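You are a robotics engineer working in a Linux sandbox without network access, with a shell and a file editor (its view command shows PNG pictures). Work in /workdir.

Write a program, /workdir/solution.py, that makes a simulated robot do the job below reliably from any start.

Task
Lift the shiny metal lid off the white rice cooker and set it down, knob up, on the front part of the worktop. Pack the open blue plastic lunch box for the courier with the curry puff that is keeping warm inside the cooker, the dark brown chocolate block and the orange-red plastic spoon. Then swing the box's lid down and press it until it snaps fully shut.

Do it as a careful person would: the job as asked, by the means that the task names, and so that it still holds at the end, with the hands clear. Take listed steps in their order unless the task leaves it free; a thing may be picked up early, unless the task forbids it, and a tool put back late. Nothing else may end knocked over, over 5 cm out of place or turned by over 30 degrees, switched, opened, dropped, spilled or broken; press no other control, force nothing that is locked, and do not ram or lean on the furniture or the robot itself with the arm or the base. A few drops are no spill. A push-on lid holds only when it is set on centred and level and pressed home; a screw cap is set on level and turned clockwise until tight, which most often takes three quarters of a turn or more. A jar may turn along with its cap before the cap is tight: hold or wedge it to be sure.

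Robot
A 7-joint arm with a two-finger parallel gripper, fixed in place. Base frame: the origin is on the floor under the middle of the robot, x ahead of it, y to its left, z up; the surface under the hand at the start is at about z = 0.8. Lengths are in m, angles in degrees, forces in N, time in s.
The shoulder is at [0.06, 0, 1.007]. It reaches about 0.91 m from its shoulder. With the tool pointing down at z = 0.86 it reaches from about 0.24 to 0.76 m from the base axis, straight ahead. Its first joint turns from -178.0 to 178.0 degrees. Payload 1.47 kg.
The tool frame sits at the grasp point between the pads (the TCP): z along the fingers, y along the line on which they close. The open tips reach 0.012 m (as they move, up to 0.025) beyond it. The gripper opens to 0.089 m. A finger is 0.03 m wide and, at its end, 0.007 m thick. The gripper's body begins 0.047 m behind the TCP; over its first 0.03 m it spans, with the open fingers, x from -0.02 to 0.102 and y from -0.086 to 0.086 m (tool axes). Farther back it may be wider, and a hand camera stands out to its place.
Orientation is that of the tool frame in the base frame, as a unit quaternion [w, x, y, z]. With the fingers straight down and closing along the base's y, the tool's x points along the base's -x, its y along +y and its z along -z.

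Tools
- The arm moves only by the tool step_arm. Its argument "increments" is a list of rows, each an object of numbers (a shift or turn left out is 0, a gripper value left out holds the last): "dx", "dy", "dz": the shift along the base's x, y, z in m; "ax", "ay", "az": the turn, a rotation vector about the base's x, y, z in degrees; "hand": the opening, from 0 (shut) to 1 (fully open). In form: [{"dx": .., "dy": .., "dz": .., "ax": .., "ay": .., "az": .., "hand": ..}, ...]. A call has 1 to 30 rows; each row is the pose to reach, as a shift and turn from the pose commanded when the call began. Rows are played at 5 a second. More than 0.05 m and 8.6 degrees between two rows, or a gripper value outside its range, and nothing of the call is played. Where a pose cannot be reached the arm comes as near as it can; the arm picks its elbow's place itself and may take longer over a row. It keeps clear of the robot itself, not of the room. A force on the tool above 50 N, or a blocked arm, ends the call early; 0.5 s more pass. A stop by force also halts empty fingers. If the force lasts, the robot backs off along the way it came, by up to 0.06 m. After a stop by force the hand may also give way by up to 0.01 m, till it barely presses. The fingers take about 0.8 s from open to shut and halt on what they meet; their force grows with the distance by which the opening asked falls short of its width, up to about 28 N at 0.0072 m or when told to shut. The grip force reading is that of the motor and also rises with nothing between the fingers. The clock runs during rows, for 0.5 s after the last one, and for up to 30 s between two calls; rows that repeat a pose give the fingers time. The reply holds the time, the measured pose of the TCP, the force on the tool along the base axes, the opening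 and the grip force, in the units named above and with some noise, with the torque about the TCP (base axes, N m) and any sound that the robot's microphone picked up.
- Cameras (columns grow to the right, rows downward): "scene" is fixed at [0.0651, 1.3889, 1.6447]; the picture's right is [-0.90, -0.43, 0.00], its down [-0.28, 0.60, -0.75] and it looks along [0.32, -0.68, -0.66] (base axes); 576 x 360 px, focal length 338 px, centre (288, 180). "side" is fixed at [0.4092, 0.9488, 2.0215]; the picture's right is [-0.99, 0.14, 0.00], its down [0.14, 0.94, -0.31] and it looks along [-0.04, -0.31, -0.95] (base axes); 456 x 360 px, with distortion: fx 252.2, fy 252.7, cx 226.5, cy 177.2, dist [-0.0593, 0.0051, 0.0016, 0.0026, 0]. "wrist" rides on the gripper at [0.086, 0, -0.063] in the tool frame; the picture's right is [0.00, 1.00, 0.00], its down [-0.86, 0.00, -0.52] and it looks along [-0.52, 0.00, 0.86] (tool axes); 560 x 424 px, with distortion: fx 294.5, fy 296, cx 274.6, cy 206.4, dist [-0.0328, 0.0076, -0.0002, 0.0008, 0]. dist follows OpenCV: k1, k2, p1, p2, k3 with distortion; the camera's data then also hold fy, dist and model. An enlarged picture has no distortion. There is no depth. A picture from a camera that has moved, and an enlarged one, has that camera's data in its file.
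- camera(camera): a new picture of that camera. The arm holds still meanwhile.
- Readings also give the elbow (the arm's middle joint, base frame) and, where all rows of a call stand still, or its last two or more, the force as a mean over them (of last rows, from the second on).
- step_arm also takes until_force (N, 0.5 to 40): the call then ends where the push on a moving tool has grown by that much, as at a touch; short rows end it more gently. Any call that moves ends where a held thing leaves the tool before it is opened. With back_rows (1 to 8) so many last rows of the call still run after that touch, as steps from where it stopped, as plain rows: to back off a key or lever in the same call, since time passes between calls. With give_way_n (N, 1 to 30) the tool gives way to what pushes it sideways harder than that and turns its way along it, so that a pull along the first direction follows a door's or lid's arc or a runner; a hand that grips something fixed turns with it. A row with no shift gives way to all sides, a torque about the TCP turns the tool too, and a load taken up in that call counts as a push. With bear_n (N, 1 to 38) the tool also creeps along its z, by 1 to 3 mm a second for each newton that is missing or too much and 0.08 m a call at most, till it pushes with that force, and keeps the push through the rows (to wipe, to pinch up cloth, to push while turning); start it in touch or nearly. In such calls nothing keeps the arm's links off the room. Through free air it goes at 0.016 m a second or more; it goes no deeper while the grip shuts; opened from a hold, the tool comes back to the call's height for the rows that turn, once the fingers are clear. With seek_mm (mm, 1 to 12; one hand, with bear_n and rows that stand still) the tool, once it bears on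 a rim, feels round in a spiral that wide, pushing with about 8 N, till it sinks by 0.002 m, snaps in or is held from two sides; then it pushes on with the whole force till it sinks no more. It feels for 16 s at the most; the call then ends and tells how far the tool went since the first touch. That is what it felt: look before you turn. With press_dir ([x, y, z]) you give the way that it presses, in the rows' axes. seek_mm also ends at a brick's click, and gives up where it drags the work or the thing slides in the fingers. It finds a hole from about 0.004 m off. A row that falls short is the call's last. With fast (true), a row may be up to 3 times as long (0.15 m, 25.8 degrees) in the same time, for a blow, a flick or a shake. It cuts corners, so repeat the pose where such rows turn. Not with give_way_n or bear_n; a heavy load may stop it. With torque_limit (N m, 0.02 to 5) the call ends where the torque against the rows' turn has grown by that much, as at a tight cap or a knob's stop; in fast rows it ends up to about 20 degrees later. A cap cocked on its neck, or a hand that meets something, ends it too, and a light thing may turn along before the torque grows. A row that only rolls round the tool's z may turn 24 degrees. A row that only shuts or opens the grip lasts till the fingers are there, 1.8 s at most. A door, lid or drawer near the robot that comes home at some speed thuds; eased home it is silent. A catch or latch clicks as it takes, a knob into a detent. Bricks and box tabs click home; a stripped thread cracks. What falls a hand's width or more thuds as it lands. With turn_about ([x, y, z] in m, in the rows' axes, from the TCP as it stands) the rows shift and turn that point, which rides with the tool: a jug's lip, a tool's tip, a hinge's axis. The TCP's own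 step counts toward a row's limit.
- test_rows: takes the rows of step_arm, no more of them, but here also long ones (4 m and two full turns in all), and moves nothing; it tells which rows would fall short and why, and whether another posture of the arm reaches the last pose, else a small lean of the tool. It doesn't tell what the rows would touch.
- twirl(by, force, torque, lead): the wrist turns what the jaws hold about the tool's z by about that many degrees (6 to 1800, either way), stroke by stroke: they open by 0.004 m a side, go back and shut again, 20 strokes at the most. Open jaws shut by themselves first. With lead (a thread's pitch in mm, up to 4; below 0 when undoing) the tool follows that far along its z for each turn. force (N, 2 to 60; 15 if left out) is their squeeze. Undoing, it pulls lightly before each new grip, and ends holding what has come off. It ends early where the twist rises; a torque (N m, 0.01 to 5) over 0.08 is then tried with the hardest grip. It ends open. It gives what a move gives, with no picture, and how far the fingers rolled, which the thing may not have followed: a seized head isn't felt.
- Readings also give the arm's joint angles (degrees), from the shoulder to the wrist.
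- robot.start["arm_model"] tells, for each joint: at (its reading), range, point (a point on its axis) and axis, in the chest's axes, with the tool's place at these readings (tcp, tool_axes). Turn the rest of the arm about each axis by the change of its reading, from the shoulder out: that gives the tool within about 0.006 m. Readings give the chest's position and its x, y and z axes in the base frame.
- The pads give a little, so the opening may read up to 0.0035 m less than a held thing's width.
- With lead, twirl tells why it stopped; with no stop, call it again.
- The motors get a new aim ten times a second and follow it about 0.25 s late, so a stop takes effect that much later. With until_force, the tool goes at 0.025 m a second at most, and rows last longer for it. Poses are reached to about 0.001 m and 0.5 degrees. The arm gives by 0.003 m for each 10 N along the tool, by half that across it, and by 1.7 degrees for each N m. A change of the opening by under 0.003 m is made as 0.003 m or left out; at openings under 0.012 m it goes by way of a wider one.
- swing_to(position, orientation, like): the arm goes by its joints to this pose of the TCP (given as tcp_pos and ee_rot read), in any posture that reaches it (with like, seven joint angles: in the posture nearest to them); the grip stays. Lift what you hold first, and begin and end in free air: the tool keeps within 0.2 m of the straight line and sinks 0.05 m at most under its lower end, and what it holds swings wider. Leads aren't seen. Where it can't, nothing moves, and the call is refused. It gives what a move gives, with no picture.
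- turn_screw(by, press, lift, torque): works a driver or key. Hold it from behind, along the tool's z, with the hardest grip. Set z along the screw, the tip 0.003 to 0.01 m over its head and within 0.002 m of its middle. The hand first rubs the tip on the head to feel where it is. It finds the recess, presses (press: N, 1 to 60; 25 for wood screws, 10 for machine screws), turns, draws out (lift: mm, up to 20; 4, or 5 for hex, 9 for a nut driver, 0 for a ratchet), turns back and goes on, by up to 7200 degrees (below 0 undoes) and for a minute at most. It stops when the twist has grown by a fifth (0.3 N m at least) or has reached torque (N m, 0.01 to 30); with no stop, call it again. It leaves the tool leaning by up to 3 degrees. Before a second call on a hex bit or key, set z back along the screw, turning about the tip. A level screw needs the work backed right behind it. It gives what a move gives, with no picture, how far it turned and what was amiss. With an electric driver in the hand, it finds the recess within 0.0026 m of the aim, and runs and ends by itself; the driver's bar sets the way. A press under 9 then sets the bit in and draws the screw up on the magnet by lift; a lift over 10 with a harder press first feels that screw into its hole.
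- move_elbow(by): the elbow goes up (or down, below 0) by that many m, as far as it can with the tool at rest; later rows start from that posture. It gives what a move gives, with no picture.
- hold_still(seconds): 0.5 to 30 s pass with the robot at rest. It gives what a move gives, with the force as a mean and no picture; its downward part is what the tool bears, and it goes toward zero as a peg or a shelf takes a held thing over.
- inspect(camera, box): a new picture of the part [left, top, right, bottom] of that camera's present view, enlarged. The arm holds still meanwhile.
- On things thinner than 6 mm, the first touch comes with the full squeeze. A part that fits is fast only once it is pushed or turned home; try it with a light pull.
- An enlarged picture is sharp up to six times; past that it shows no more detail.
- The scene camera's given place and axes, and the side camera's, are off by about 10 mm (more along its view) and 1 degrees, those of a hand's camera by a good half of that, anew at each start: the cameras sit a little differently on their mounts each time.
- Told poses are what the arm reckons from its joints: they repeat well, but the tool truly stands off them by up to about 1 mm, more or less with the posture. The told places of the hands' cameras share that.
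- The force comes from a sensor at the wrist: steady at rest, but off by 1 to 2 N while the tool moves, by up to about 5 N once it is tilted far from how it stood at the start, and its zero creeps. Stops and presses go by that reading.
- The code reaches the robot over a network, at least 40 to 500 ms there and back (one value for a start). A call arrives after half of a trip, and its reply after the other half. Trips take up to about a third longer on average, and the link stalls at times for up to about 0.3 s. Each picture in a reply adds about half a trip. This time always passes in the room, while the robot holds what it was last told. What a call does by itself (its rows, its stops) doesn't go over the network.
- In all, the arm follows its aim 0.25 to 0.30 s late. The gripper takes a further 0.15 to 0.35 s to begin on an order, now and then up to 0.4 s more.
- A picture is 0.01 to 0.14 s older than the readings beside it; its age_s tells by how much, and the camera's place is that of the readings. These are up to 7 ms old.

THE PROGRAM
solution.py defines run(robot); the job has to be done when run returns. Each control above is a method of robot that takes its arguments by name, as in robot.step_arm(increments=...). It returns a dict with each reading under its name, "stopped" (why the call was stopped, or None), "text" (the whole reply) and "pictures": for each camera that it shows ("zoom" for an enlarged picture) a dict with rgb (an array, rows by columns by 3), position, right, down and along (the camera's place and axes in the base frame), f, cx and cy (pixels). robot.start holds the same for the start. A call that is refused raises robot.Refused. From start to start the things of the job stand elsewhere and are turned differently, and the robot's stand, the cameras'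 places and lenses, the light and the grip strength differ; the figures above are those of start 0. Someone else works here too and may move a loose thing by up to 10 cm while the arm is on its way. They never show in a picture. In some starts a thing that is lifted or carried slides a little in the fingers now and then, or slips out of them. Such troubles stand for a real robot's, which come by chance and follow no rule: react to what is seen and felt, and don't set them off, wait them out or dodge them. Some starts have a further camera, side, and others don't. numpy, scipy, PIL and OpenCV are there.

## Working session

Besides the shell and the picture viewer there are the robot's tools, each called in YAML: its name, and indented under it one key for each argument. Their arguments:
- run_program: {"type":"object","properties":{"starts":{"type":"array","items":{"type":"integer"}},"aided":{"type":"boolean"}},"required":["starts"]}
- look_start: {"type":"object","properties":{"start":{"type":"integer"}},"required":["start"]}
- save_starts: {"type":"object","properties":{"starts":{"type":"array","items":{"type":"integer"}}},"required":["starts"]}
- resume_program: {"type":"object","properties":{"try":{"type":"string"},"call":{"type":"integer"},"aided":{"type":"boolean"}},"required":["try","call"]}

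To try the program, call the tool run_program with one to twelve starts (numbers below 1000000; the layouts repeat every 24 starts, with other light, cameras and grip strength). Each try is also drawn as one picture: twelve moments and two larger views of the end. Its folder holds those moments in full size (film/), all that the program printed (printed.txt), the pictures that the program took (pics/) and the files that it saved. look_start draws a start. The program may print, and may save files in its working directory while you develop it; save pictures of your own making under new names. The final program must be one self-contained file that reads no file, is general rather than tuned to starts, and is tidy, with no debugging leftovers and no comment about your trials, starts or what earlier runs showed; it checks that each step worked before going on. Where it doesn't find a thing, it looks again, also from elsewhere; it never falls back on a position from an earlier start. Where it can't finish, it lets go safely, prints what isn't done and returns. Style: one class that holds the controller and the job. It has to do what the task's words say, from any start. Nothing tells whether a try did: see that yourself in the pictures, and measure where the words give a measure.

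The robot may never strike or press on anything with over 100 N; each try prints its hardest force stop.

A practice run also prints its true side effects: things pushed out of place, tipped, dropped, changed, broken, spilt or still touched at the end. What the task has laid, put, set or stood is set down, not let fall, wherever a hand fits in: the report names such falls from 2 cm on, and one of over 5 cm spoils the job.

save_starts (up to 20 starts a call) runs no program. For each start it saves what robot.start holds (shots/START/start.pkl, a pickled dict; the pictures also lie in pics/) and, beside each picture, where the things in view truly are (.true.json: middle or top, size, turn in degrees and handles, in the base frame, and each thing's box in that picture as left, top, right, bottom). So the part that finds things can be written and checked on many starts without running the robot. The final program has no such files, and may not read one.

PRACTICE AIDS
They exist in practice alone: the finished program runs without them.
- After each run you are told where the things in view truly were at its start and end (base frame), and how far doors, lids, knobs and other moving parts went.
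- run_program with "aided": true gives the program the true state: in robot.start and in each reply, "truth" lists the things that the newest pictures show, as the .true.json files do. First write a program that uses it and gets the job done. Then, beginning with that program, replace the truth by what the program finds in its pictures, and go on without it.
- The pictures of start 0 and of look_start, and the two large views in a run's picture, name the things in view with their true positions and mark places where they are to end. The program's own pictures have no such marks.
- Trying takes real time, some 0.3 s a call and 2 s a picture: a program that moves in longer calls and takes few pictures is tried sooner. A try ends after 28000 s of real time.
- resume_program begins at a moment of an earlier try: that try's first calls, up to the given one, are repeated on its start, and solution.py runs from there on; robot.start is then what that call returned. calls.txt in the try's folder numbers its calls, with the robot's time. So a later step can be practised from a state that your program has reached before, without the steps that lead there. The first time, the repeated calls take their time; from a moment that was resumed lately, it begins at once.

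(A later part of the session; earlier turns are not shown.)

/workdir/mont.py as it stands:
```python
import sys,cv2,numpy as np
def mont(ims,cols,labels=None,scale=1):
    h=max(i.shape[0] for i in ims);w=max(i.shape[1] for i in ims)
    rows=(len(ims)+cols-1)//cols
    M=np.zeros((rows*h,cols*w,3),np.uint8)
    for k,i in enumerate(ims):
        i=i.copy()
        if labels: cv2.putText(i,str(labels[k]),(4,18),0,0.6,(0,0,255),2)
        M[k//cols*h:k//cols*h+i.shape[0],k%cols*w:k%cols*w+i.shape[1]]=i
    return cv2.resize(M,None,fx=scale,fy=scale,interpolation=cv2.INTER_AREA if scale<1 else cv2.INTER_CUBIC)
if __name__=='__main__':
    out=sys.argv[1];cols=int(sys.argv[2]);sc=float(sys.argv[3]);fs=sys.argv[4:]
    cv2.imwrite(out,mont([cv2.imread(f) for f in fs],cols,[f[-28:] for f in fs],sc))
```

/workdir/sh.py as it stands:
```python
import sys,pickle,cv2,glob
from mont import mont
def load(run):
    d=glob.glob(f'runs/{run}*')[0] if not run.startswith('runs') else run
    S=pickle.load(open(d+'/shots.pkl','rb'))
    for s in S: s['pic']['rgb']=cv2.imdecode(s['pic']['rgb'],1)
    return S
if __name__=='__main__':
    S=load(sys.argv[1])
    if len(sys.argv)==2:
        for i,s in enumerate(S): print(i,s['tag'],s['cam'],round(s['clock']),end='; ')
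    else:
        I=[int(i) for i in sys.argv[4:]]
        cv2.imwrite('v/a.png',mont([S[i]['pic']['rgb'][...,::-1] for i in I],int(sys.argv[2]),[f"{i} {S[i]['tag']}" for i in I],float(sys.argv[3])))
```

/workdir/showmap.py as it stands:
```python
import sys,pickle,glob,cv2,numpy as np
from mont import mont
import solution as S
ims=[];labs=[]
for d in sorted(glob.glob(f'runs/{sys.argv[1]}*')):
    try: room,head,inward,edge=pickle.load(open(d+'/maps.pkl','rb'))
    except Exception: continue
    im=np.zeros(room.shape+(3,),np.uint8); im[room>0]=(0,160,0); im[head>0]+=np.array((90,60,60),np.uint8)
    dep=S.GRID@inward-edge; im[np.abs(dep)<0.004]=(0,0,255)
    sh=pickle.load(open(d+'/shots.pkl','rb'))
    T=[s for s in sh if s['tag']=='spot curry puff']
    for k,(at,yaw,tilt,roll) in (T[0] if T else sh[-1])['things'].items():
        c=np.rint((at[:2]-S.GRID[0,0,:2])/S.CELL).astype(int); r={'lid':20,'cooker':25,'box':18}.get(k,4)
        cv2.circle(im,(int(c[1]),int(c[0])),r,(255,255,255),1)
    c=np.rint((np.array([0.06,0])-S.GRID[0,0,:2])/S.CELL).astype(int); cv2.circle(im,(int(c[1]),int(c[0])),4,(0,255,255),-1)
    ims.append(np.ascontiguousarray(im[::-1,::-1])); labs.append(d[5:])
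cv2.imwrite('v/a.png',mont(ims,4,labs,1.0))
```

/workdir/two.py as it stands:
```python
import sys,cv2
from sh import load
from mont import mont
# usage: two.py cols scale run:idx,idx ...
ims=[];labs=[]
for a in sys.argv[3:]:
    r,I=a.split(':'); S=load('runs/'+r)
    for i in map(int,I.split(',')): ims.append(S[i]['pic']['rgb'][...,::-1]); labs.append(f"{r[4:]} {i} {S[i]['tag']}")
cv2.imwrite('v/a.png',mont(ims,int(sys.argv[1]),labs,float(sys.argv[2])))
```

run_program:
  starts: [7,10,14,15,16,17,18,19,20,21,22,23]

```text
start 7: the program ran to its end; ended at 294 s after 137 calls; force stops 0; side effects: none; picture: runs/024_start7/film.png
truly, at the start (base frame, m): rice cooker lid middle [0.74, 0.245, 0.982], turned -135.0 degrees; worktop top [0.45, 0.58, 0.8], turned 180.0 degrees; lunch box top [0.388, 0.178, 0.804], turned -84.0 degrees; chocolate block middle [0.467, 0.386, 0.81], turned -13.0 degrees; soup spoon middle [0.369, 0.615, 0.803], turned -76.0 degrees; lunch box lid middle [0.499, 0.189, 0.91], turned to 105.0 degrees (shut 0.0, open 105.0); mixer whisk middle [0.597, 0.0, 1.078], turned to -0.0 degrees (shut 0.0, open 360.0); lunch box middle [0.388, 0.178, 0.821], turned -84.0 degrees; mixer head middle [0.779, 0.0, 1.142], turned to 52.0 degrees (shut 0.0, open 52.0); water temperature dial middle [0.405, -0.24, 1.165], turned to 0.0 degrees (shut 0.0, open 240.0); dispenser tap middle [0.452, -0.24, 1.231], turned to 0.0 degrees (shut 0.0, open 60.0); cook lever middle [0.648, 0.337, 0.871], turned to -0.0 degrees (shut 0.0, open 16.0); rice cooker pot middle [0.74, 0.245, 0.899], turned -135.0 degrees; stand mixer middle [0.7, 0.0, 0.924], turned -90.0 degrees; rice cooker middle [0.737, 0.248, 0.875], turned -135.0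 degrees; rice cooker cord middle [0.736, 0.128, 0.812]
truly, at the end (base frame, m): rice cooker lid middle [0.515, 0.515, 0.828], turned -41.0 degrees; worktop top [0.45, 0.58, 0.8], turned 180.0 degrees; lunch box top [0.394, 0.181, 0.804], turned -84.0 degrees; chocolate block middle [0.375, 0.128, 0.814], turned -54.0 degrees; soup spoon middle [0.419, 0.183, 0.807], turned 94.0 degrees; lunch box lid middle [0.391, 0.18, 0.867], turned to -0.0 degrees (shut 0.0, open 105.0); lunch box middle [0.394, 0.181, 0.821], turned -84.0 degrees; mixer whisk middle [0.597, 0.0, 1.078], turned to -0.0 degrees (shut 0.0, open 360.0); cook lever middle [0.648, 0.337, 0.871], turned to -0.0 degrees (shut 0.0, open 16.0); water temperature dial middle [0.405, -0.24, 1.165], turned to 0.0 degrees (shut 0.0, open 240.0); rice cooker pot middle [0.74, 0.245, 0.899], turned -135.0 degrees; rice cooker middle [0.737, 0.248, 0.875], turned -135.0 degrees
truly, parts that move: lunch box lid turns from 0 (shut) to 105 (open) degrees: 105 at the start, -0 to 105 on the way, -0 at the end; mixer whisk turns from 0 (shut) to 360 (open) degrees: -0 at the start, -0 to -0 on the way, -0 at the end; mixer head turns from 0 (shut) to 52 (open) degrees: 52 at the start, 52 to 52 on the way, 52 at the end; water temperature dial turns from 0 (shut) to 240 (open) degrees: 0 at the start, 0 to 0 on the way, 0 at the end; dispenser tap turns from 0 (shut) to 60 (open) degrees: 0 at the start, 0 to 0 on the way, 0 at the end; cook lever turns from 0 (shut) to 16 (open) degrees: -0 at the start, -0 to -0 on the way, -0 at the end; cutlery unit top drawer slides from 0 (shut) to 380 (open) mm: 0 at the start, 0 to 0 on the way, 0 at the end; pot cupboard right door turns from 0 (shut) to 92 (open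) degrees: 0 at the start, 0 to 0 on the way, 0 at the end
The lunch box is packed and shut.
kn=24 li=20 grcu=10 grcu=23 pacu=0 grch=0 pach=0 grsp=0 pasp=0 sw=0 cpu 41 t 294

start 10: the program ran to its end; ended at 307 s after 122 calls; force stops 0; side effects: none; picture: runs/024_start10/film.png
truly, at the start (base frame, m): rice cooker lid middle [0.74, 0.245, 0.982], turned -135.0 degrees; worktop top [0.45, 0.58, 0.8], turned 180.0 degrees; lunch box top [0.402, 0.173, 0.804], turned -122.0 degrees; chocolate block middle [0.402, 0.392, 0.81], turned 76.0 degrees; soup spoon middle [0.351, 0.621, 0.803], turned 54.0 degrees; lunch box lid middle [0.497, 0.114, 0.91], turned to 105.0 degrees (shut 0.0, open 105.0); mixer whisk middle [0.597, 0.0, 1.078], turned to -0.0 degrees (shut 0.0, open 360.0); water temperature dial middle [0.405, -0.24, 1.165], turned to 0.0 degrees (shut 0.0, open 240.0); dispenser tap middle [0.452, -0.24, 1.231], turned to 0.0 degrees (shut 0.0, open 60.0); mixer head middle [0.779, 0.0, 1.142], turned to 52.0 degrees (shut 0.0, open 52.0); lunch box middle [0.402, 0.173, 0.821], turned -122.0 degrees; mixer bowl middle [0.741, -0.255, 1.293], turned -120.0 degrees
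truly, at the end (base frame, m): rice cooker lid middle [0.346, -0.051, 0.834], turned 150.0 degrees; worktop top [0.45, 0.58, 0.8], turned 180.0 degrees; lunch box top [0.403, 0.173, 0.804], turned -122.0 degrees; chocolate block middle [0.359, 0.142, 0.814], turned -17.0 degrees; soup spoon middle [0.427, 0.16, 0.807], turned 56.0 degrees; lunch box lid middle [0.401, 0.174, 0.867], turned to -0.0 degrees (shut 0.0, open 105.0); lunch box middle [0.403, 0.173, 0.821], turned -122.0 degrees; mixer whisk middle [0.597, 0.0, 1.078], turned to -0.0 degrees (shut 0.0, open 360.0); cook lever middle [0.648, 0.337, 0.871], turned to -0.0 degrees (shut 0.0, open 16.0); rice cooker pot middle [0.74, 0.245, 0.899], turned -135.0 degrees; rice cooker middle [0.737, 0.248, 0.875], turned -135.0 degrees
truly, parts that move: lunch box lid turns from 0 (shut) to 105 (open) degrees: 105 at the start, -0 to 105 on the way, -0 at the end; mixer whisk turns from 0 (shut) to 360 (open) degrees: -0 at the start, -0 to -0 on the way, -0 at the end; water temperature dial turns from 0 (shut) to 240 (open) degrees: 0 at the start, 0 to 0 on the way, 0 at the end; dispenser tap turns from 0 (shut) to 60 (open) degrees: 0 at the start, 0 to 0 on the way, 0 at the end; mixer head turns from 0 (shut) to 52 (open) degrees: 52 at the start, 52 to 52 on the way, 52 at the end; cook lever turns from 0 (shut) to 16 (open) degrees: -0 at the start, -0 to -0 on the way, -0 at the end; cutlery unit top drawer slides from 0 (shut) to 380 (open) mm: 0 at the start, 0 to 0 on the way, 0 at the end; pot cupboard right door turns from 0 (shut) to 92 (open) degrees: 0 at the start, 0 to 0 on the way, 0 at the end
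The lunch box is packed and shut.
kn=47 li=44 grcu=11 pacu=1 grch=0 pach=0 grsp=0 pasp=1 sw=5 cpu 35 t 307

start 14: the program ran to its end; ended at 356 s after 145 calls; force stops 0; side effects: none; picture: runs/024_start14/film.png
truly, at the start (base frame, m): rice cooker lid middle [0.696, -0.35, 0.982], turned 180.0 degrees; worktop top [0.728, 0.092, 0.8], turned 135.0 degrees; lunch box top [0.345, -0.123, 0.804], turned -137.0 degrees; chocolate block middle [0.52, -0.222, 0.81], turned 30.0 degrees; soup spoon middle [0.542, 0.023, 0.803], turned -176.0 degrees; lunch box lid middle [0.422, -0.205, 0.91], turned to 105.0 degrees (shut 0.0, open 105.0); mixer whisk middle [0.422, -0.422, 1.078], turned to -0.0 degrees (shut 0.0, open 360.0); mixer head middle [0.551, -0.551, 1.142], turned to 52.0 degrees (shut 0.0, open 52.0); water temperature dial middle [0.117, -0.456, 1.165], turned to 0.0 degrees (shut 0.0, open 240.0); dispenser tap middle [0.15, -0.489, 1.231], turned to 0.0 degrees (shut 0.0, open 60.0); lunch box middle [0.345, -0.123, 0.821], turned -137.0 degrees; rice cooker pot middle [0.696, -0.35, 0.899], turned 180.0 degrees; cook lever middle [0.696, -0.22, 0.871], turned to -0.0 degrees (shut 0.0, open 16.0); stand mixer middle [0.495, -0.495, 0.924], turned -135.0 degrees; rice cooker middle [0.696, -0.346, 0.875], turned 180.0 degrees; rice cooker cord middle [0.612, -0.43, 0.812]
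truly, at the end (base frame, m): rice cooker lid middle [0.78, 0.131, 0.828], turned -161.0 degrees; worktop top [0.728, 0.092, 0.8], turned 135.0 degrees; lunch box top [0.348, -0.124, 0.804], turned -137.0 degrees; chocolate block middle [0.371, -0.074, 0.814], turned -102.0 degrees; soup spoon middle [0.368, -0.144, 0.807], turned 47.0 degrees; lunch box lid middle [0.346, -0.122, 0.867], turned to -0.0 degrees (shut 0.0, open 105.0); lunch box middle [0.348, -0.124, 0.821], turned -137.0 degrees; mixer whisk middle [0.422, -0.422, 1.078], turned to -0.0 degrees (shut 0.0, open 360.0); water temperature dial middle [0.117, -0.456, 1.165], turned to 0.0 degrees (shut 0.0, open 240.0); cook lever middle [0.696, -0.22, 0.871], turned to -0.0 degrees (shut 0.0, open 16.0)
truly, parts that move: lunch box lid turns from 0 (shut) to 105 (open) degrees: 105 at the start, -0 to 105 on the way, -0 at the end; mixer whisk turns from 0 (shut) to 360 (open) degrees: -0 at the start, -0 to -0 on the way, -0 at the end; mixer head turns from 0 (shut) to 52 (open) degrees: 52 at the start, 52 to 52 on the way, 52 at the end; water temperature dial turns from 0 (shut) to 240 (open) degrees: 0 at the start, 0 to 0 on the way, 0 at the end; dispenser tap turns from 0 (shut) to 60 (open) degrees: 0 at the start, 0 to 0 on the way, 0 at the end; cook lever turns from 0 (shut) to 16 (open) degrees: -0 at the start, -0 to -0 on the way, -0 at the end; pot cupboard right door turns from 0 (shut) to 92 (open) degrees: 0 at the start, 0 to 0 on the way, 0 at the end
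pack: missed the spoon
The lunch box is packed and shut.
kn=4 li=1 grcu=11 pacu=0 grch=32 pach=0 grsp=0 grsp=0 grsp=0 pasp=0 sw=0 cpu 46 t 356

start 15: the program ran to its end; ended at 460 s after 202 calls; force stops 0; side effects: none; picture: runs/024_start15/film.png
truly, at the start (base frame, m): rice cooker lid middle [0.69, 0.295, 0.982], turned -135.0 degrees; worktop top [0.4, 0.63, 0.8], turned 180.0 degrees; lunch box top [0.3, 0.306, 0.804], turned -109.0 degrees; chocolate block middle [0.474, 0.411, 0.81], turned 140.0 degrees; soup spoon middle [0.379, 0.699, 0.803], turned -50.0 degrees; lunch box lid middle [0.406, 0.269, 0.91], turned to 105.0 degrees (shut 0.0, open 105.0); mixer whisk middle [0.547, 0.05, 1.078], turned to -0.0 degrees (shut 0.0, open 360.0); mixer head middle [0.729, 0.05, 1.142], turned to 52.0 degrees (shut 0.0, open 52.0); mixer bowl middle [0.691, -0.205, 1.293], turned -120.0 degrees
truly, at the end (base frame, m): rice cooker lid middle [0.405, 0.016, 0.837], turned -157.0 degrees; worktop top [0.4, 0.63, 0.8], turned 180.0 degrees; lunch box top [0.3, 0.306, 0.804], turned -109.0 degrees; chocolate block middle [0.474, 0.411, 0.81], turned 140.0 degrees; soup spoon middle [0.379, 0.699, 0.803], turned -50.0 degrees; lunch box lid middle [0.406, 0.269, 0.91], turned to 105.0 degrees (shut 0.0, open 105.0); lunch box middle [0.3, 0.306, 0.821], turned -109.0 degrees; cook lever middle [0.598, 0.387, 0.871], turned to -0.0 degrees (shut 0.0, open 16.0); canister lid middle [0.735, 0.49, 1.045], turned 180.0 degrees; mango middle [0.621, 0.676, 0.888], turned -160.0 degrees
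truly, parts that move: lunch box lid turns from 0 (shut) to 105 (open) degrees: 105 at the start, 105 to 105 on the way, 105 at the end; mixer whisk turns from 0 (shut) to 360 (open) degrees: -0 at the start, -0 to -0 on the way, -0 at the end; mixer head turns from 0 (shut) to 52 (open) degrees: 52 at the start, 52 to 52 on the way, 52 at the end; water temperature dial turns from 0 (shut) to 240 (open) degrees: 0 at the start, 0 to 0 on the way, 0 at the end; cook lever turns from 0 (shut) to 16 (open) degrees: -0 at the start, -0 to -0 on the way, -0 at the end; cutlery unit top drawer slides from 0 (shut) to 380 (open) mm: 0 at the start, 0 to 0 on the way, 0 at the end
move_lid: cannot find the lid
move_lid: cannot find the lid
move_lid: cannot find the lid
move_lid: cannot find the lid
move_lid: cannot find the lid
move_lid: cannot find the lid
move_lid: cannot find the lid
move_lid: cannot find the lid
Giving up: cannot find the lid
Not done: set the cooker's lid down, pack the curry puff, pack the chocolate, pack the spoon, shut the box
kn=11 li=6 kn=6 kn=6 kn=6 kn=6 kn=6 kn=6 kn=6 kn=6 cpu 42 t 460

start 16: the program ran to its end; ended at 295 s after 139 calls; force stops 0; side effects: none; picture: runs/024_start16/film.png
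truly, at the start (base frame, m): rice cooker lid middle [0.74, 0.245, 0.982], turned -135.0 degrees; worktop top [0.45, 0.58, 0.8], turned 180.0 degrees; lunch box top [0.424, 0.32, 0.804], turned 163.0 degrees; chocolate block middle [0.396, 0.546, 0.81], turned 161.0 degrees; soup spoon middle [0.394, 0.468, 0.803], turned -166.0 degrees; lunch box lid middle [0.392, 0.213, 0.91], turned to 105.0 degrees (shut 0.0, open 105.0); lunch box middle [0.424, 0.32, 0.821], turned 163.0 degrees
truly, at the end (base frame, m): rice cooker lid middle [0.449, 0.694, 0.828], turned -74.0 degrees; worktop top [0.45, 0.58, 0.8], turned 180.0 degrees; lunch box top [0.425, 0.32, 0.804], turned 163.0 degrees; chocolate block middle [0.383, 0.356, 0.814], turned 102.0 degrees; soup spoon middle [0.417, 0.294, 0.807], turned -17.0 degrees; lunch box lid middle [0.425, 0.323, 0.867], turned to -0.0 degrees (shut 0.0, open 105.0); lunch box middle [0.425, 0.32, 0.821], turned 163.0 degrees; cook lever middle [0.648, 0.337, 0.871], turned to -0.0 degrees (shut 0.0, open 16.0); canister lid middle [0.785, 0.44, 1.045], turned 180.0 degrees; rice cooker pot middle [0.74, 0.245, 0.899], turned -135.0 degrees; rice cooker middle [0.737, 0.248, 0.875], turned -135.0 degrees; green canister middle [0.785, 0.44, 0.92], turned 180.0 degrees; mango middle [0.671, 0.626, 0.888], turned -160.0 degrees; mango middle [0.679, 0.584, 0.837], turned 165.0 degrees; mixer whisk middle [0.597, 0.0, 1.078], turned to -0.0 degrees (shut 0.0, open 360.0); mango middle [0.637, 0.679, 0.842], turned -92.0 degrees
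truly, parts that move: lunch box lid turns from 0 (shut) to 105 (open) degrees: 105 at the start, -0 to 105 on the way, -0 at the end; mixer whisk turns from 0 (shut) to 360 (open) degrees: -0 at the start, -0 to -0 on the way, -0 at the end; dispenser tap turns from 0 (shut) to 60 (open) degrees: 0 at the start, 0 to 0 on the way, 0 at the end; mixer head turns from 0 (shut) to 52 (open) degrees: 52 at the start, 52 to 52 on the way, 52 at the end; water temperature dial turns from 0 (shut) to 240 (open) degrees: 0 at the start, 0 to 0 on the way, 0 at the end; cook lever turns from 0 (shut) to 16 (open) degrees: -0 at the start, -0 to -0 on the way, -0 at the end
pack: the hand met something over the curry puff
The lunch box is packed and shut.
kn=10 li=6 grcu=14 grcu=14 grcu=27 pacu=0 grch=0 pach=0 grsp=0 pasp=0 sw=0 cpu 45 t 295

start 17: the program ran to its end; ended at 344 s after 157 calls; force stops 0; side effects: none; picture: runs/024_start17/film.png
truly, at the start (base frame, m): rice cooker lid middle [0.732, -0.315, 0.982], turned 180.0 degrees; worktop top [0.764, 0.127, 0.8], turned 135.0 degrees; lunch box top [0.517, 0.013, 0.804], turned -103.0 degrees; chocolate block middle [0.71, -0.034, 0.81], turned 164.0 degrees; soup spoon middle [0.723, 0.135, 0.803], turned -82.0 degrees; lunch box lid middle [0.626, -0.012, 0.91], turned to 105.0 degrees (shut 0.0, open 105.0); mixer whisk middle [0.457, -0.387, 1.078], turned to -0.0 degrees (shut 0.0, open 360.0); water temperature dial middle [0.152, -0.421, 1.165], turned to 0.0 degrees (shut 0.0, open 240.0); dispenser tap middle [0.185, -0.454, 1.231], turned to 0.0 degrees (shut 0.0, open 60.0); mixer head middle [0.586, -0.516, 1.142], turned to 52.0 degrees (shut 0.0, open 52.0); lunch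 box middle [0.517, 0.013, 0.821], turned -103.0 degrees
truly, at the end (base frame, m): rice cooker lid middle [0.351, -0.271, 0.828], turned 137.0 degrees; worktop top [0.764, 0.127, 0.8], turned 135.0 degrees; lunch box top [0.518, 0.013, 0.804], turned -103.0 degrees; chocolate block middle [0.515, 0.066, 0.814], turned -8.0 degrees; soup spoon middle [0.541, 0.008, 0.807], turned -110.0 degrees; lunch box lid middle [0.516, 0.014, 0.867], turned to -0.0 degrees (shut 0.0, open 105.0); lunch box middle [0.518, 0.013, 0.821], turned -103.0 degrees; cook lever middle [0.732, -0.185, 0.871], turned to -0.0 degrees (shut 0.0, open 16.0); mixer whisk middle [0.457, -0.387, 1.078], turned to -0.0 degrees (shut 0.0, open 360.0)
truly, parts that move: lunch box lid turns from 0 (shut) to 105 (open) degrees: 105 at the start, -0 to 105 on the way, -0 at the end; mixer whisk turns from 0 (shut) to 360 (open) degrees: -0 at the start, -0 to -0 on the way, -0 at the end; water temperature dial turns from 0 (shut) to 240 (open) degrees: 0 at the start, 0 to 0 on the way, 0 at the end; dispenser tap turns from 0 (shut) to 60 (open) degrees: 0 at the start, 0 to 0 on the way, 0 at the end; mixer head turns from 0 (shut) to 52 (open) degrees: 52 at the start, 52 to 52 on the way, 52 at the end; cook lever turns from 0 (shut) to 16 (open) degrees: -0 at the start, -0 to -0 on the way, -0 at the end; cutlery unit top drawer slides from 0 (shut) to 380 (open) mm: 0 at the start, 0 to 0 on the way, 0 at the end; pot cupboard right door turns from 0 (shut) to 92 (open) degrees: 0 at the start, 0 to 0 on the way, 0 at the end
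pack: missed the chocolate
The lunch box is packed and shut.
kn=6 li=3 grcu=21 pacu=0 grch=4 grch=3 grch=19 pach=0 grsp=10 pasp=0 sw=0 cpu 56 t 344

start 18: the program ran to its end; ended at 367 s after 149 calls; force stops 0; side effects: none; picture: runs/024_start18/film.png
truly, at the start (base frame, m): rice cooker lid middle [0.69, 0.245, 0.982], turned -135.0 degrees; worktop top [0.4, 0.58, 0.8], turned 180.0 degrees; lunch box top [0.288, 0.332, 0.804], turned 102.0 degrees; chocolate block middle [0.409, 0.658, 0.81], turned 62.0 degrees; soup spoon middle [0.283, 0.653, 0.803], turned -42.0 degrees; lunch box lid middle [0.179, 0.309, 0.91], turned to 105.0 degrees (shut 0.0, open 105.0); mixer whisk middle [0.547, 0.0, 1.078], turned to -0.0 degrees (shut 0.0, open 360.0); lunch box middle [0.288, 0.332, 0.821], turned 102.0 degrees; water temperature dial middle [0.355, -0.24, 1.165], turned to 0.0 degrees (shut 0.0, open 240.0); mixer head middle [0.729, 0.0, 1.142], turned to 52.0 degrees (shut 0.0, open 52.0); dispenser tap middle [0.402, -0.24, 1.231], turned to 0.0 degrees (shut 0.0, open 60.0); cook lever middle [0.598, 0.337, 0.871], turned to -0.0 degrees (shut 0.0, open 16.0); rice cooker pot middle [0.69, 0.245, 0.899], turned -135.0 degrees; rice cooker middle [0.687, 0.248, 0.875], turned -135.0 degrees; rice cooker cord middle [0.686, 0.128, 0.812]
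truly, at the end (base frame, m): rice cooker lid middle [0.459, 0.46, 0.828], turned -87.0 degrees; worktop top [0.4, 0.58, 0.8], turned 180.0 degrees; lunch box top [0.288, 0.332, 0.804], turned 102.0 degrees; chocolate block middle [0.323, 0.286, 0.814], turned -59.0 degrees; soup spoon middle [0.261, 0.325, 0.807], turned 101.0 degrees; lunch box lid middle [0.291, 0.332, 0.867], turned to -0.0 degrees (shut 0.0, open 105.0); lunch box middle [0.288, 0.332, 0.821], turned 102.0 degrees; cook lever middle [0.598, 0.337, 0.871], turned to -0.0 degrees (shut 0.0, open 16.0); rice cooker pot middle [0.69, 0.245, 0.899], turned -135.0 degrees; mixer whisk middle [0.547, 0.0, 1.078], turned to -0.0 degrees (shut 0.0, open 360.0); rice cooker middle [0.687, 0.248, 0.875], turned -135.0 degrees; canister lid middle [0.735, 0.44, 1.045], turned 180.0 degrees; green canister middle [0.735, 0.44, 0.92], turned 180.0 degrees; mango middle [0.629, 0.585, 0.837], turned 164.0 degrees; mango middle [0.622, 0.628, 0.888], turned -161.0 degrees
truly, parts that move: lunch box lid turns from 0 (shut) to 105 (open) degrees: 105 at the start, -0 to 105 on the way, -0 at the end; mixer whisk turns from 0 (shut) to 360 (open) degrees: -0 at the start, -0 to -0 on the way, -0 at the end; water temperature dial turns from 0 (shut) to 240 (open) degrees: 0 at the start, 0 to 0 on the way, 0 at the end; mixer head turns from 0 (shut) to 52 (open) degrees: 52 at the start, 52 to 52 on the way, 52 at the end; dispenser tap turns from 0 (shut) to 60 (open) degrees: 0 at the start, 0 to 0 on the way, 0 at the end; cook lever turns from 0 (shut) to 16 (open) degrees: -0 at the start, -0 to -0 on the way, -0 at the end
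pack: missed the chocolate
pack: the hand met something over the chocolate
pack: the hand met something over the chocolate
The lunch box is packed and shut.
kn=10 li=8 grcu=13 pacu=0 grch=1 grch=1 grch=18 grch=17 grch=65 pach=0 grsp=0 pasp=0 sw=0 cpu 69 t 367

start 19: the program ran to its end; ended at 269 s after 116 calls; force stops 0; side effects: none; picture: runs/024_start19/film.png
truly, at the start (base frame, m): rice cooker lid middle [0.69, 0.195, 0.982], turned -135.0 degrees; worktop top [0.4, 0.53, 0.8], turned 180.0 degrees; lunch box top [0.339, 0.187, 0.804], turned -162.0 degrees; chocolate block middle [0.394, 0.529, 0.81], turned -100.0 degrees; soup spoon middle [0.291, 0.351, 0.803], turned 19.0 degrees; lunch box lid middle [0.373, 0.081, 0.91], turned to 105.0 degrees (shut 0.0, open 105.0); mixer whisk middle [0.547, -0.05, 1.078], turned to -0.0 degrees (shut 0.0, open 360.0); lunch box middle [0.339, 0.187, 0.821], turned -162.0 degrees; water temperature dial middle [0.355, -0.29, 1.165], turned to 0.0 degrees (shut 0.0, open 240.0); dispenser tap middle [0.402, -0.29, 1.231], turned to 0.0 degrees (shut 0.0, open 60.0)
truly, at the end (base frame, m): rice cooker lid middle [0.36, 0.735, 0.828], turned -65.0 degrees; worktop top [0.4, 0.53, 0.8], turned 180.0 degrees; lunch box top [0.339, 0.187, 0.804], turned -162.0 degrees; chocolate block middle [0.38, 0.224, 0.814], turned 143.0 degrees; soup spoon middle [0.349, 0.161, 0.807], turned 20.0 degrees; lunch box lid middle [0.338, 0.19, 0.867], turned to -0.0 degrees (shut 0.0, open 105.0); lunch box middle [0.339, 0.187, 0.821], turned -162.0 degrees; cook lever middle [0.598, 0.287, 0.871], turned to -0.0 degrees (shut 0.0, open 16.0); mixer whisk middle [0.547, -0.05, 1.078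], turned to -0.0 degrees (shut 0.0, open 360.0); rice cooker pot middle [0.69, 0.195, 0.899], turned -135.0 degrees; rice cooker middle [0.687, 0.198, 0.875], turned -135.0 degrees; canister lid middle [0.735, 0.39, 1.045], turned 180.0 degrees
truly, parts that move: lunch box lid turns from 0 (shut) to 105 (open) degrees: 105 at the start, -0 to 105 on the way, -0 at the end; mixer whisk turns from 0 (shut) to 360 (open) degrees: -0 at the start, -0 to -0 on the way, -0 at the end; water temperature dial turns from 0 (shut) to 240 (open) degrees: 0 at the start, 0 to 0 on the way, 0 at the end; dispenser tap turns from 0 (shut) to 60 (open) degrees: 0 at the start, 0 to 0 on the way, 0 at the end; mixer head turns from 0 (shut) to 52 (open) degrees: 52 at the start, 52 to 52 on the way, 52 at the end; cook lever turns from 0 (shut) to 16 (open) degrees: -0 at the start, -0 to -0 on the way, -0 at the end; pot cupboard left door turns from 0 (shut) to 92 (open) degrees: 0 at the start, 0 to 0 on the way, 0 at the end; pot cupboard right door turns from 0 (shut) to 92 (open) degrees: 0 at the start, 0 to 0 on the way, 0 at the end
The lunch box is packed and shut.
kn=9 li=5 grcu=10 pacu=0 grch=0 pach=0 grsp=0 pasp=1 sw=0 cpu 34 t 269

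start 20: the program ran to its end; ended at 262 s after 110 calls; force stops 0; side effects: none; picture: runs/024_start20/film.png
truly, at the start (base frame, m): rice cooker lid middle [0.74, 0.245, 0.982], turned -135.0 degrees; worktop top [0.45, 0.58, 0.8], turned 180.0 degrees; lunch box top [0.382, 0.059, 0.804], turned 37.0 degrees; chocolate block middle [0.528, 0.479, 0.81], turned 18.0 degrees; soup spoon middle [0.341, 0.48, 0.803], turned 76.0 degrees; lunch box lid middle [0.314, 0.148, 0.91], turned to 105.0 degrees (shut 0.0, open 105.0); dispenser tap middle [0.452, -0.24, 1.231], turned to 0.0 degrees (shut 0.0, open 60.0); mixer whisk middle [0.597, 0.0, 1.078], turned to -0.0 degrees (shut 0.0, open 360.0); lunch box middle [0.382, 0.059, 0.821], turned 37.0 degrees; mixer head middle [0.779, 0.0, 1.142], turned to 52.0 degrees (shut 0.0, open 52.0); mixer bowl middle [0.741, -0.255, 1.293], turned -120.0 degrees
truly, at the end (base frame, m): rice cooker lid middle [0.483, 0.295, 0.828], turned -165.0 degrees; worktop top [0.45, 0.58, 0.8], turned 180.0 degrees; lunch box top [0.382, 0.059, 0.804], turned 37.0 degrees; chocolate block middle [0.434, 0.071, 0.814], turned -109.0 degrees; soup spoon middle [0.368, 0.085, 0.807], turned 35.0 degrees; lunch box lid middle [0.384, 0.057, 0.867], turned to -0.0 degrees (shut 0.0, open 105.0); mixer whisk middle [0.597, 0.0, 1.078], turned to -0.0 degrees (shut 0.0, open 360.0); lunch box middle [0.382, 0.059, 0.821], turned 37.0 degrees; mixer head middle [0.779, 0.0, 1.142], turned to 52.0 degrees (shut 0.0, open 52.0); stand mixer middle [0.7, 0.0, 0.924], turned -90.0 degrees; rice cooker cord middle [0.736, 0.128, 0.812]; rice cooker pot middle [0.74, 0.245, 0.899], turned -135.0 degrees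; cook lever middle [0.648, 0.337, 0.871], turned to -0.0 degrees (shut 0.0, open 16.0); rice cooker middle [0.737, 0.248, 0.875], turned -135.0 degrees
truly, parts that move: lunch box lid turns from 0 (shut) to 105 (open) degrees: 105 at the start, -0 to 105 on the way, -0 at the end; dispenser tap turns from 0 (shut) to 60 (open) degrees: 0 at the start, 0 to 0 on the way, 0 at the end; mixer whisk turns from 0 (shut) to 360 (open) degrees: -0 at the start, -0 to -0 on the way, -0 at the end; mixer head turns from 0 (shut) to 52 (open) degrees: 52 at the start, 52 to 52 on the way, 52 at the end; water temperature dial turns from 0 (shut) to 240 (open) degrees: 0 at the start, 0 to 0 on the way, 0 at the end; cook lever turns from 0 (shut) to 16 (open) degrees: -0 at the start, -0 to -0 on the way, -0 at the end; cutlery unit top drawer slides from 0 (shut) to 380 (open) mm: 0 at the start, 0 to 0 on the way, 0 at the end; pot cupboard right door turns from 0 (shut) to 92 (open) degrees: 0 at the start, 0 to 0 on the way, 0 at the end
The lunch box is packed and shut.
kn=20 li=17 grcu=14 pacu=0 grch=0 pach=0 grsp=0 pasp=5 sw=0 cpu 36 t 262

start 21: the program ran to its end; ended at 277 s after 129 calls; force stops 0; side effects: none; picture: runs/024_start21/film.png
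truly, at the start (base frame, m): rice cooker lid middle [0.69, 0.295, 0.982], turned -135.0 degrees; worktop top [0.4, 0.63, 0.8], turned 180.0 degrees; lunch box top [0.381, 0.148, 0.804], turned -78.0 degrees; chocolate block middle [0.365, 0.528, 0.81], turned 21.0 degrees; soup spoon middle [0.319, 0.702, 0.803], turned 129.0 degrees; lunch box lid middle [0.49, 0.172, 0.91], turned to 105.0 degrees (shut 0.0, open 105.0); dispenser tap middle [0.402, -0.19, 1.231], turned to 0.0 degrees (shut 0.0, open 60.0); water temperature dial middle [0.355, -0.19, 1.165], turned to 0.0 degrees (shut 0.0, open 240.0); mixer whisk middle [0.547, 0.05, 1.078], turned to -0.0 degrees (shut 0.0, open 360.0); mixer head middle [0.729, 0.05, 1.142], turned to 52.0 degrees (shut 0.0, open 52.0); mixer bowl middle [0.691, -0.205, 1.293], turned -120.0 degrees; lunch box middle [0.381, 0.148, 0.821], turned -78.0 degrees
truly, at the end (base frame, m): rice cooker lid middle [0.399, 0.391, 0.828], turned -156.0 degrees; worktop top [0.4, 0.63, 0.8], turned 180.0 degrees; lunch box top [0.387, 0.151, 0.804], turned -79.0 degrees; chocolate block middle [0.358, 0.194, 0.814], turned 75.0 degrees; soup spoon middle [0.414, 0.155, 0.807], turned -79.0 degrees; lunch box lid middle [0.385, 0.151, 0.867], turned to -0.0 degrees (shut 0.0, open 105.0); mixer whisk middle [0.547, 0.05, 1.078], turned to -0.0 degrees (shut 0.0, open 360.0); lunch box middle [0.387, 0.151, 0.821], turned -79.0 degrees; water temperature dial middle [0.355, -0.19, 1.165], turned to 0.0 degrees (shut 0.0, open 240.0); cook lever middle [0.598, 0.387, 0.871], turned to -0.0 degrees (shut 0.0, open 16.0); mixer head middle [0.729, 0.05, 1.142], turned to 52.0 degrees (shut 0.0, open 52.0); rice cooker pot middle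 [0.69, 0.295, 0.899], turned -135.0 degrees; rice cooker cord middle [0.686, 0.178, 0.812]; rice cooker middle [0.687, 0.298, 0.875], turned -135.0 degrees; stand mixer middle [0.65, 0.05, 0.924], turned -90.0 degrees
truly, parts that move: lunch box lid turns from 0 (shut) to 105 (open) degrees: 105 at the start, -0 to 105 on the way, -0 at the end; dispenser tap turns from 0 (shut) to 60 (open) degrees: 0 at the start, 0 to 0 on the way, 0 at the end; water temperature dial turns from 0 (shut) to 240 (open) degrees: 0 at the start, 0 to 0 on the way, 0 at the end; mixer whisk turns from 0 (shut) to 360 (open) degrees: -0 at the start, -0 to -0 on the way, -0 at the end; mixer head turns from 0 (shut) to 52 (open) degrees: 52 at the start, 52 to 52 on the way, 52 at the end; cook lever turns from 0 (shut) to 16 (open) degrees: -0 at the start, -0 to -0 on the way, -0 at the end; cutlery unit top drawer slides from 0 (shut) to 380 (open) mm: 0 at the start, 0 to 0 on the way, 0 at the end; pot cupboard left door turns from 0 (shut) to 92 (open) degrees: 0 at the start, 0 to 0 on the way, 0 at the end
The lunch box is packed and shut.
kn=18 li=15 grcu=10 pacu=0 grch=0 pach=0 grsp=5 pasp=0 sw=0 cpu 36 t 277

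start 22: the program ran to its end; ended at 293 s after 130 calls; force stops 0; side effects: none; picture: runs/024_start22/film.png
truly, at the start (base frame, m): rice cooker lid middle [0.69, 0.295, 0.982], turned -135.0 degrees; worktop top [0.4, 0.63, 0.8], turned 180.0 degrees; lunch box top [0.352, 0.248, 0.804], turned 115.0 degrees; chocolate block middle [0.26, 0.435, 0.81], turned 36.0 degrees; soup spoon middle [0.305, 0.71, 0.803], turned -76.0 degrees; lunch box lid middle [0.25, 0.201, 0.91], turned to 105.0 degrees (shut 0.0, open 105.0); water temperature dial middle [0.355, -0.19, 1.165], turned to 0.0 degrees (shut 0.0, open 240.0); mixer whisk middle [0.547, 0.05, 1.078], turned to -0.0 degrees (shut 0.0, open 360.0); mixer head middle [0.729, 0.05, 1.142], turned to 52.0 degrees (shut 0.0, open 52.0); mixer bowl middle [0.691, -0.205, 1.293], turned -120.0 degrees
truly, at the end (base frame, m): rice cooker lid middle [0.356, 0.004, 0.834], turned -94.0 degrees; worktop top [0.4, 0.63, 0.8], turned 180.0 degrees; lunch box top [0.352, 0.248, 0.804], turned 115.0 degrees; chocolate block middle [0.35, 0.301, 0.814], turned 1.0 degrees; soup spoon middle [0.327, 0.237, 0.807], turned 113.0 degrees; lunch box lid middle [0.355, 0.249, 0.867], turned to -0.0 degrees (shut 0.0, open 105.0); lunch box middle [0.352, 0.248, 0.821], turned 115.0 degrees; mixer whisk middle [0.547, 0.05, 1.078], turned to -0.0 degrees (shut 0.0, open 360.0); cook lever middle [0.598, 0.387, 0.871], turned to -0.0 degrees (shut 0.0, open 16.0); rice cooker pot middle [0.691, 0.294, 0.899], turned -135.0 degrees; rice cooker middle [0.687, 0.298, 0.875], turned -135.0 degrees; rice cooker cord middle [0.686, 0.178, 0.812]; canister lid middle [0.735, 0.49, 1.045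], turned 180.0 degrees; mixer head middle [0.729, 0.05, 1.142], turned to 52.0 degrees (shut 0.0, open 52.0); stand mixer middle [0.65, 0.05, 0.924], turned -90.0 degrees; green canister middle [0.735, 0.49, 0.92], turned 180.0 degrees
truly, parts that move: lunch box lid turns from 0 (shut) to 105 (open) degrees: 105 at the start, -0 to 105 on the way, -0 at the end; water temperature dial turns from 0 (shut) to 240 (open) degrees: 0 at the start, 0 to 0 on the way, 0 at the end; mixer whisk turns from 0 (shut) to 360 (open) degrees: -0 at the start, -0 to -0 on the way, -0 at the end; mixer head turns from 0 (shut) to 52 (open) degrees: 52 at the start, 52 to 52 on the way, 52 at the end; cook lever turns from 0 (shut) to 16 (open) degrees: -0 at the start, -0 to -0 on the way, -0 at the end
The lunch box is packed and shut.
kn=24 li=23 grcu=11 grcu=38 pacu=0 grch=0 pach=0 grsp=1 pasp=0 sw=0 cpu 39 t 293

start 23: the program ran to its end; ended at 280 s after 121 calls; force stops 0; side effects: none; picture: runs/024_start23/film.png
truly, at the start (base frame, m): rice cooker lid middle [0.74, 0.295, 0.982], turned -135.0 degrees; worktop top [0.45, 0.63, 0.8], turned 180.0 degrees; lunch box top [0.419, 0.146, 0.804], turned -173.0 degrees; chocolate block middle [0.448, 0.548, 0.81], turned -72.0 degrees; soup spoon middle [0.404, 0.671, 0.803], turned 41.0 degrees; lunch box lid middle [0.434, 0.035, 0.91], turned to 105.0 degrees (shut 0.0, open 105.0); mixer whisk middle [0.597, 0.05, 1.078], turned to -0.0 degrees (shut 0.0, open 360.0); dispenser tap middle [0.452, -0.19, 1.231], turned to 0.0 degrees (shut 0.0, open 60.0); lunch box middle [0.419, 0.146, 0.821], turned -173.0 degrees
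truly, at the end (base frame, m): rice cooker lid middle [0.401, 0.396, 0.828], turned -134.0 degrees; worktop top [0.45, 0.63, 0.8], turned 180.0 degrees; lunch box top [0.422, 0.147, 0.804], turned -173.0 degrees; chocolate block middle [0.369, 0.159, 0.814], turned 54.0 degrees; soup spoon middle [0.426, 0.121, 0.807], turned 6.0 degrees; lunch box lid middle [0.422, 0.15, 0.867], turned to -0.0 degrees (shut 0.0, open 105.0); mixer whisk middle [0.597, 0.05, 1.078], turned to -0.0 degrees (shut 0.0, open 360.0); lunch box middle [0.422, 0.147, 0.821], turned -173.0 degrees; cook lever middle [0.648, 0.387, 0.871], turned to -0.0 degrees (shut 0.0, open 16.0); rice cooker pot middle [0.74, 0.295, 0.899], turned -135.0 degrees; rice cooker middle [0.737, 0.298, 0.875], turned -135.0 degrees; rice cooker cord middle [0.736, 0.178, 0.812]; water temperature dial middle [0.405, -0.19, 1.165], turned to 0.0 degrees (shut 0.0, open 240.0); mixer head middle [0.779, 0.05, 1.142], turned to 52.0 degrees (shut 0.0, open 52.0); stand mixer middle [0.7, 0.05, 0.924], turned -90.0 degrees; dispenser tap middle [0.452, -0.19, 1.231], turned to 0.0 degrees (shut 0.0, open 60.0)
truly, parts that move: lunch box lid turns from 0 (shut) to 105 (open) degrees: 105 at the start, -0 to 105 on the way, -0 at the end; mixer whisk turns from 0 (shut) to 360 (open) degrees: -0 at the start, -0 to -0 on the way, -0 at the end; dispenser tap turns from 0 (shut) to 60 (open) degrees: 0 at the start, 0 to 0 on the way, 0 at the end; mixer head turns from 0 (shut) to 52 (open) degrees: 52 at the start, 52 to 52 on the way, 52 at the end; water temperature dial turns from 0 (shut) to 240 (open) degrees: 0 at the start, 0 to 0 on the way, 0 at the end; cook lever turns from 0 (shut) to 16 (open)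 degrees: -0 at the start, -0 to -0 on the way, -0 at the end; cutlery unit top drawer slides from 0 (shut) to 380 (open) mm: 0 at the start, 0 to 0 on the way, 0 at the end; pot cupboard left door turns from 0 (shut) to 92 (open) degrees: 0 at the start, 0 to 0 on the way, 0 at the end
The lunch box is packed and shut.
kn=12 li=9 grcu=25 grcu=33 pacu=0 grch=0 pach=0 grsp=0 pasp=1 sw=1 cpu 40 t 280
```

```bash
cd /workdir; python3 showmap.py 024 && cp v/a.png v/b.png && python3 two.py 3 0.7 024_start10:9 024_start15:9 024_start22:9 024_start10:5 024_start15:5 024_start22:5; for s in 10 15 22; do grep -E "SURVEY|lid_spot" runs/024_start$s/log.txt | cut -c1-250 | head -5; done
```

```text
SURVEY [ 1.5  0.6 -5.7] [0.11 0.29 0.15] [ 0.02070093 -0.3216648 ] 0 0.27500000000000013 {'box': ([0.401, 0.174, 0.8], 238), 'chocolate': ([0.402, 0.394, 0.8], 76), 'spoon': ([0.353, 0.622, 0.8], 54), 'cooker': ([0.739, 0.245, 0.954], 0), 'lid': ([0.
PLAN plan_lid_spot cost 38.6 [ 0.338 -0.048  0.856] r 0.28 yaw,lean [-45. -14. -14.] 0.3s
PLAN plan_lid_spot cost 43.6 [ 0.342 -0.045  0.857] r 0.29 yaw,lean [-46. -24. -24.] 0.3s
PLAN plan_lid_spot cost 36.3 [ 0.339 -0.05   0.854] r 0.28 yaw,lean [ 0. -0. -6.] 0.3s
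PLAN plan_lid_spot cost 43.6 [ 0.341 -0.045  0.856] r 0.29 yaw,lean [-46. -25. -24.] 0.3s
SURVEY [12.4 -0.2 -4.3] [ 0.01 -0.1  -0.5 ] [ 0.01591182 -0.3899548 ] 0 0.2250000000000001 {'box': ([0.297, 0.308, 0.8], 251), 'chocolate': ([0.472, 0.416, 0.8], 141), 'spoon': ([0.374, 0.706, 0.8], -51), 'cooker': ([0.689, 0.294, 0.954], 0), 'lid': 
PLAN plan_lid_spot cost 4.4 [0.362 0.015 0.856] r 0.30 yaw,lean [ -0.  -0. -20.] 0.3s
PLAN plan_lid_spot cost 6.0 [0.396 0.019 0.857] r 0.34 yaw,lean [-46. -24. -24.] 0.3s
PLAN plan_lid_spot cost 4.2 [0.374 0.015 0.854] r 0.31 yaw,lean [ 0.  0. -6.] 0.3s
PLAN plan_lid_spot cost 6.0 [0.395 0.019 0.858] r 0.34 yaw,lean [-46. -24. -24.] 0.3s
SURVEY [ 2.4 -5.4  0.2] [0.37 0.21 0.05] [ 0.14367056 -0.40848732] 0 0.2250000000000001 {'box': ([0.352, 0.247, 0.8], 114), 'chocolate': ([0.26, 0.435, 0.8], 216), 'spoon': ([0.307, 0.707, 0.8], 284), 'cooker': ([0.69, 0.294, 0.954], 0), 'lid': ([0.6
PLAN plan_lid_spot cost 8.1 [0.382 0.009 0.856] r 0.32 yaw,lean [ 20.   7. -19.] 0.3s
PLAN plan_lid_spot cost 19.1 [0.361 0.001 0.857] r 0.30 yaw,lean [ 46.  24. -24.] 0.3s
PLAN plan_lid_spot cost 7.7 [0.374 0.01  0.854] r 0.31 yaw,lean [-0. -0. -6.] 0.3s
PLAN plan_lid_spot cost 22.8 [0.35  0.    0.857] r 0.29 yaw,lean [ 46.  24. -24.] 0.3s
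```

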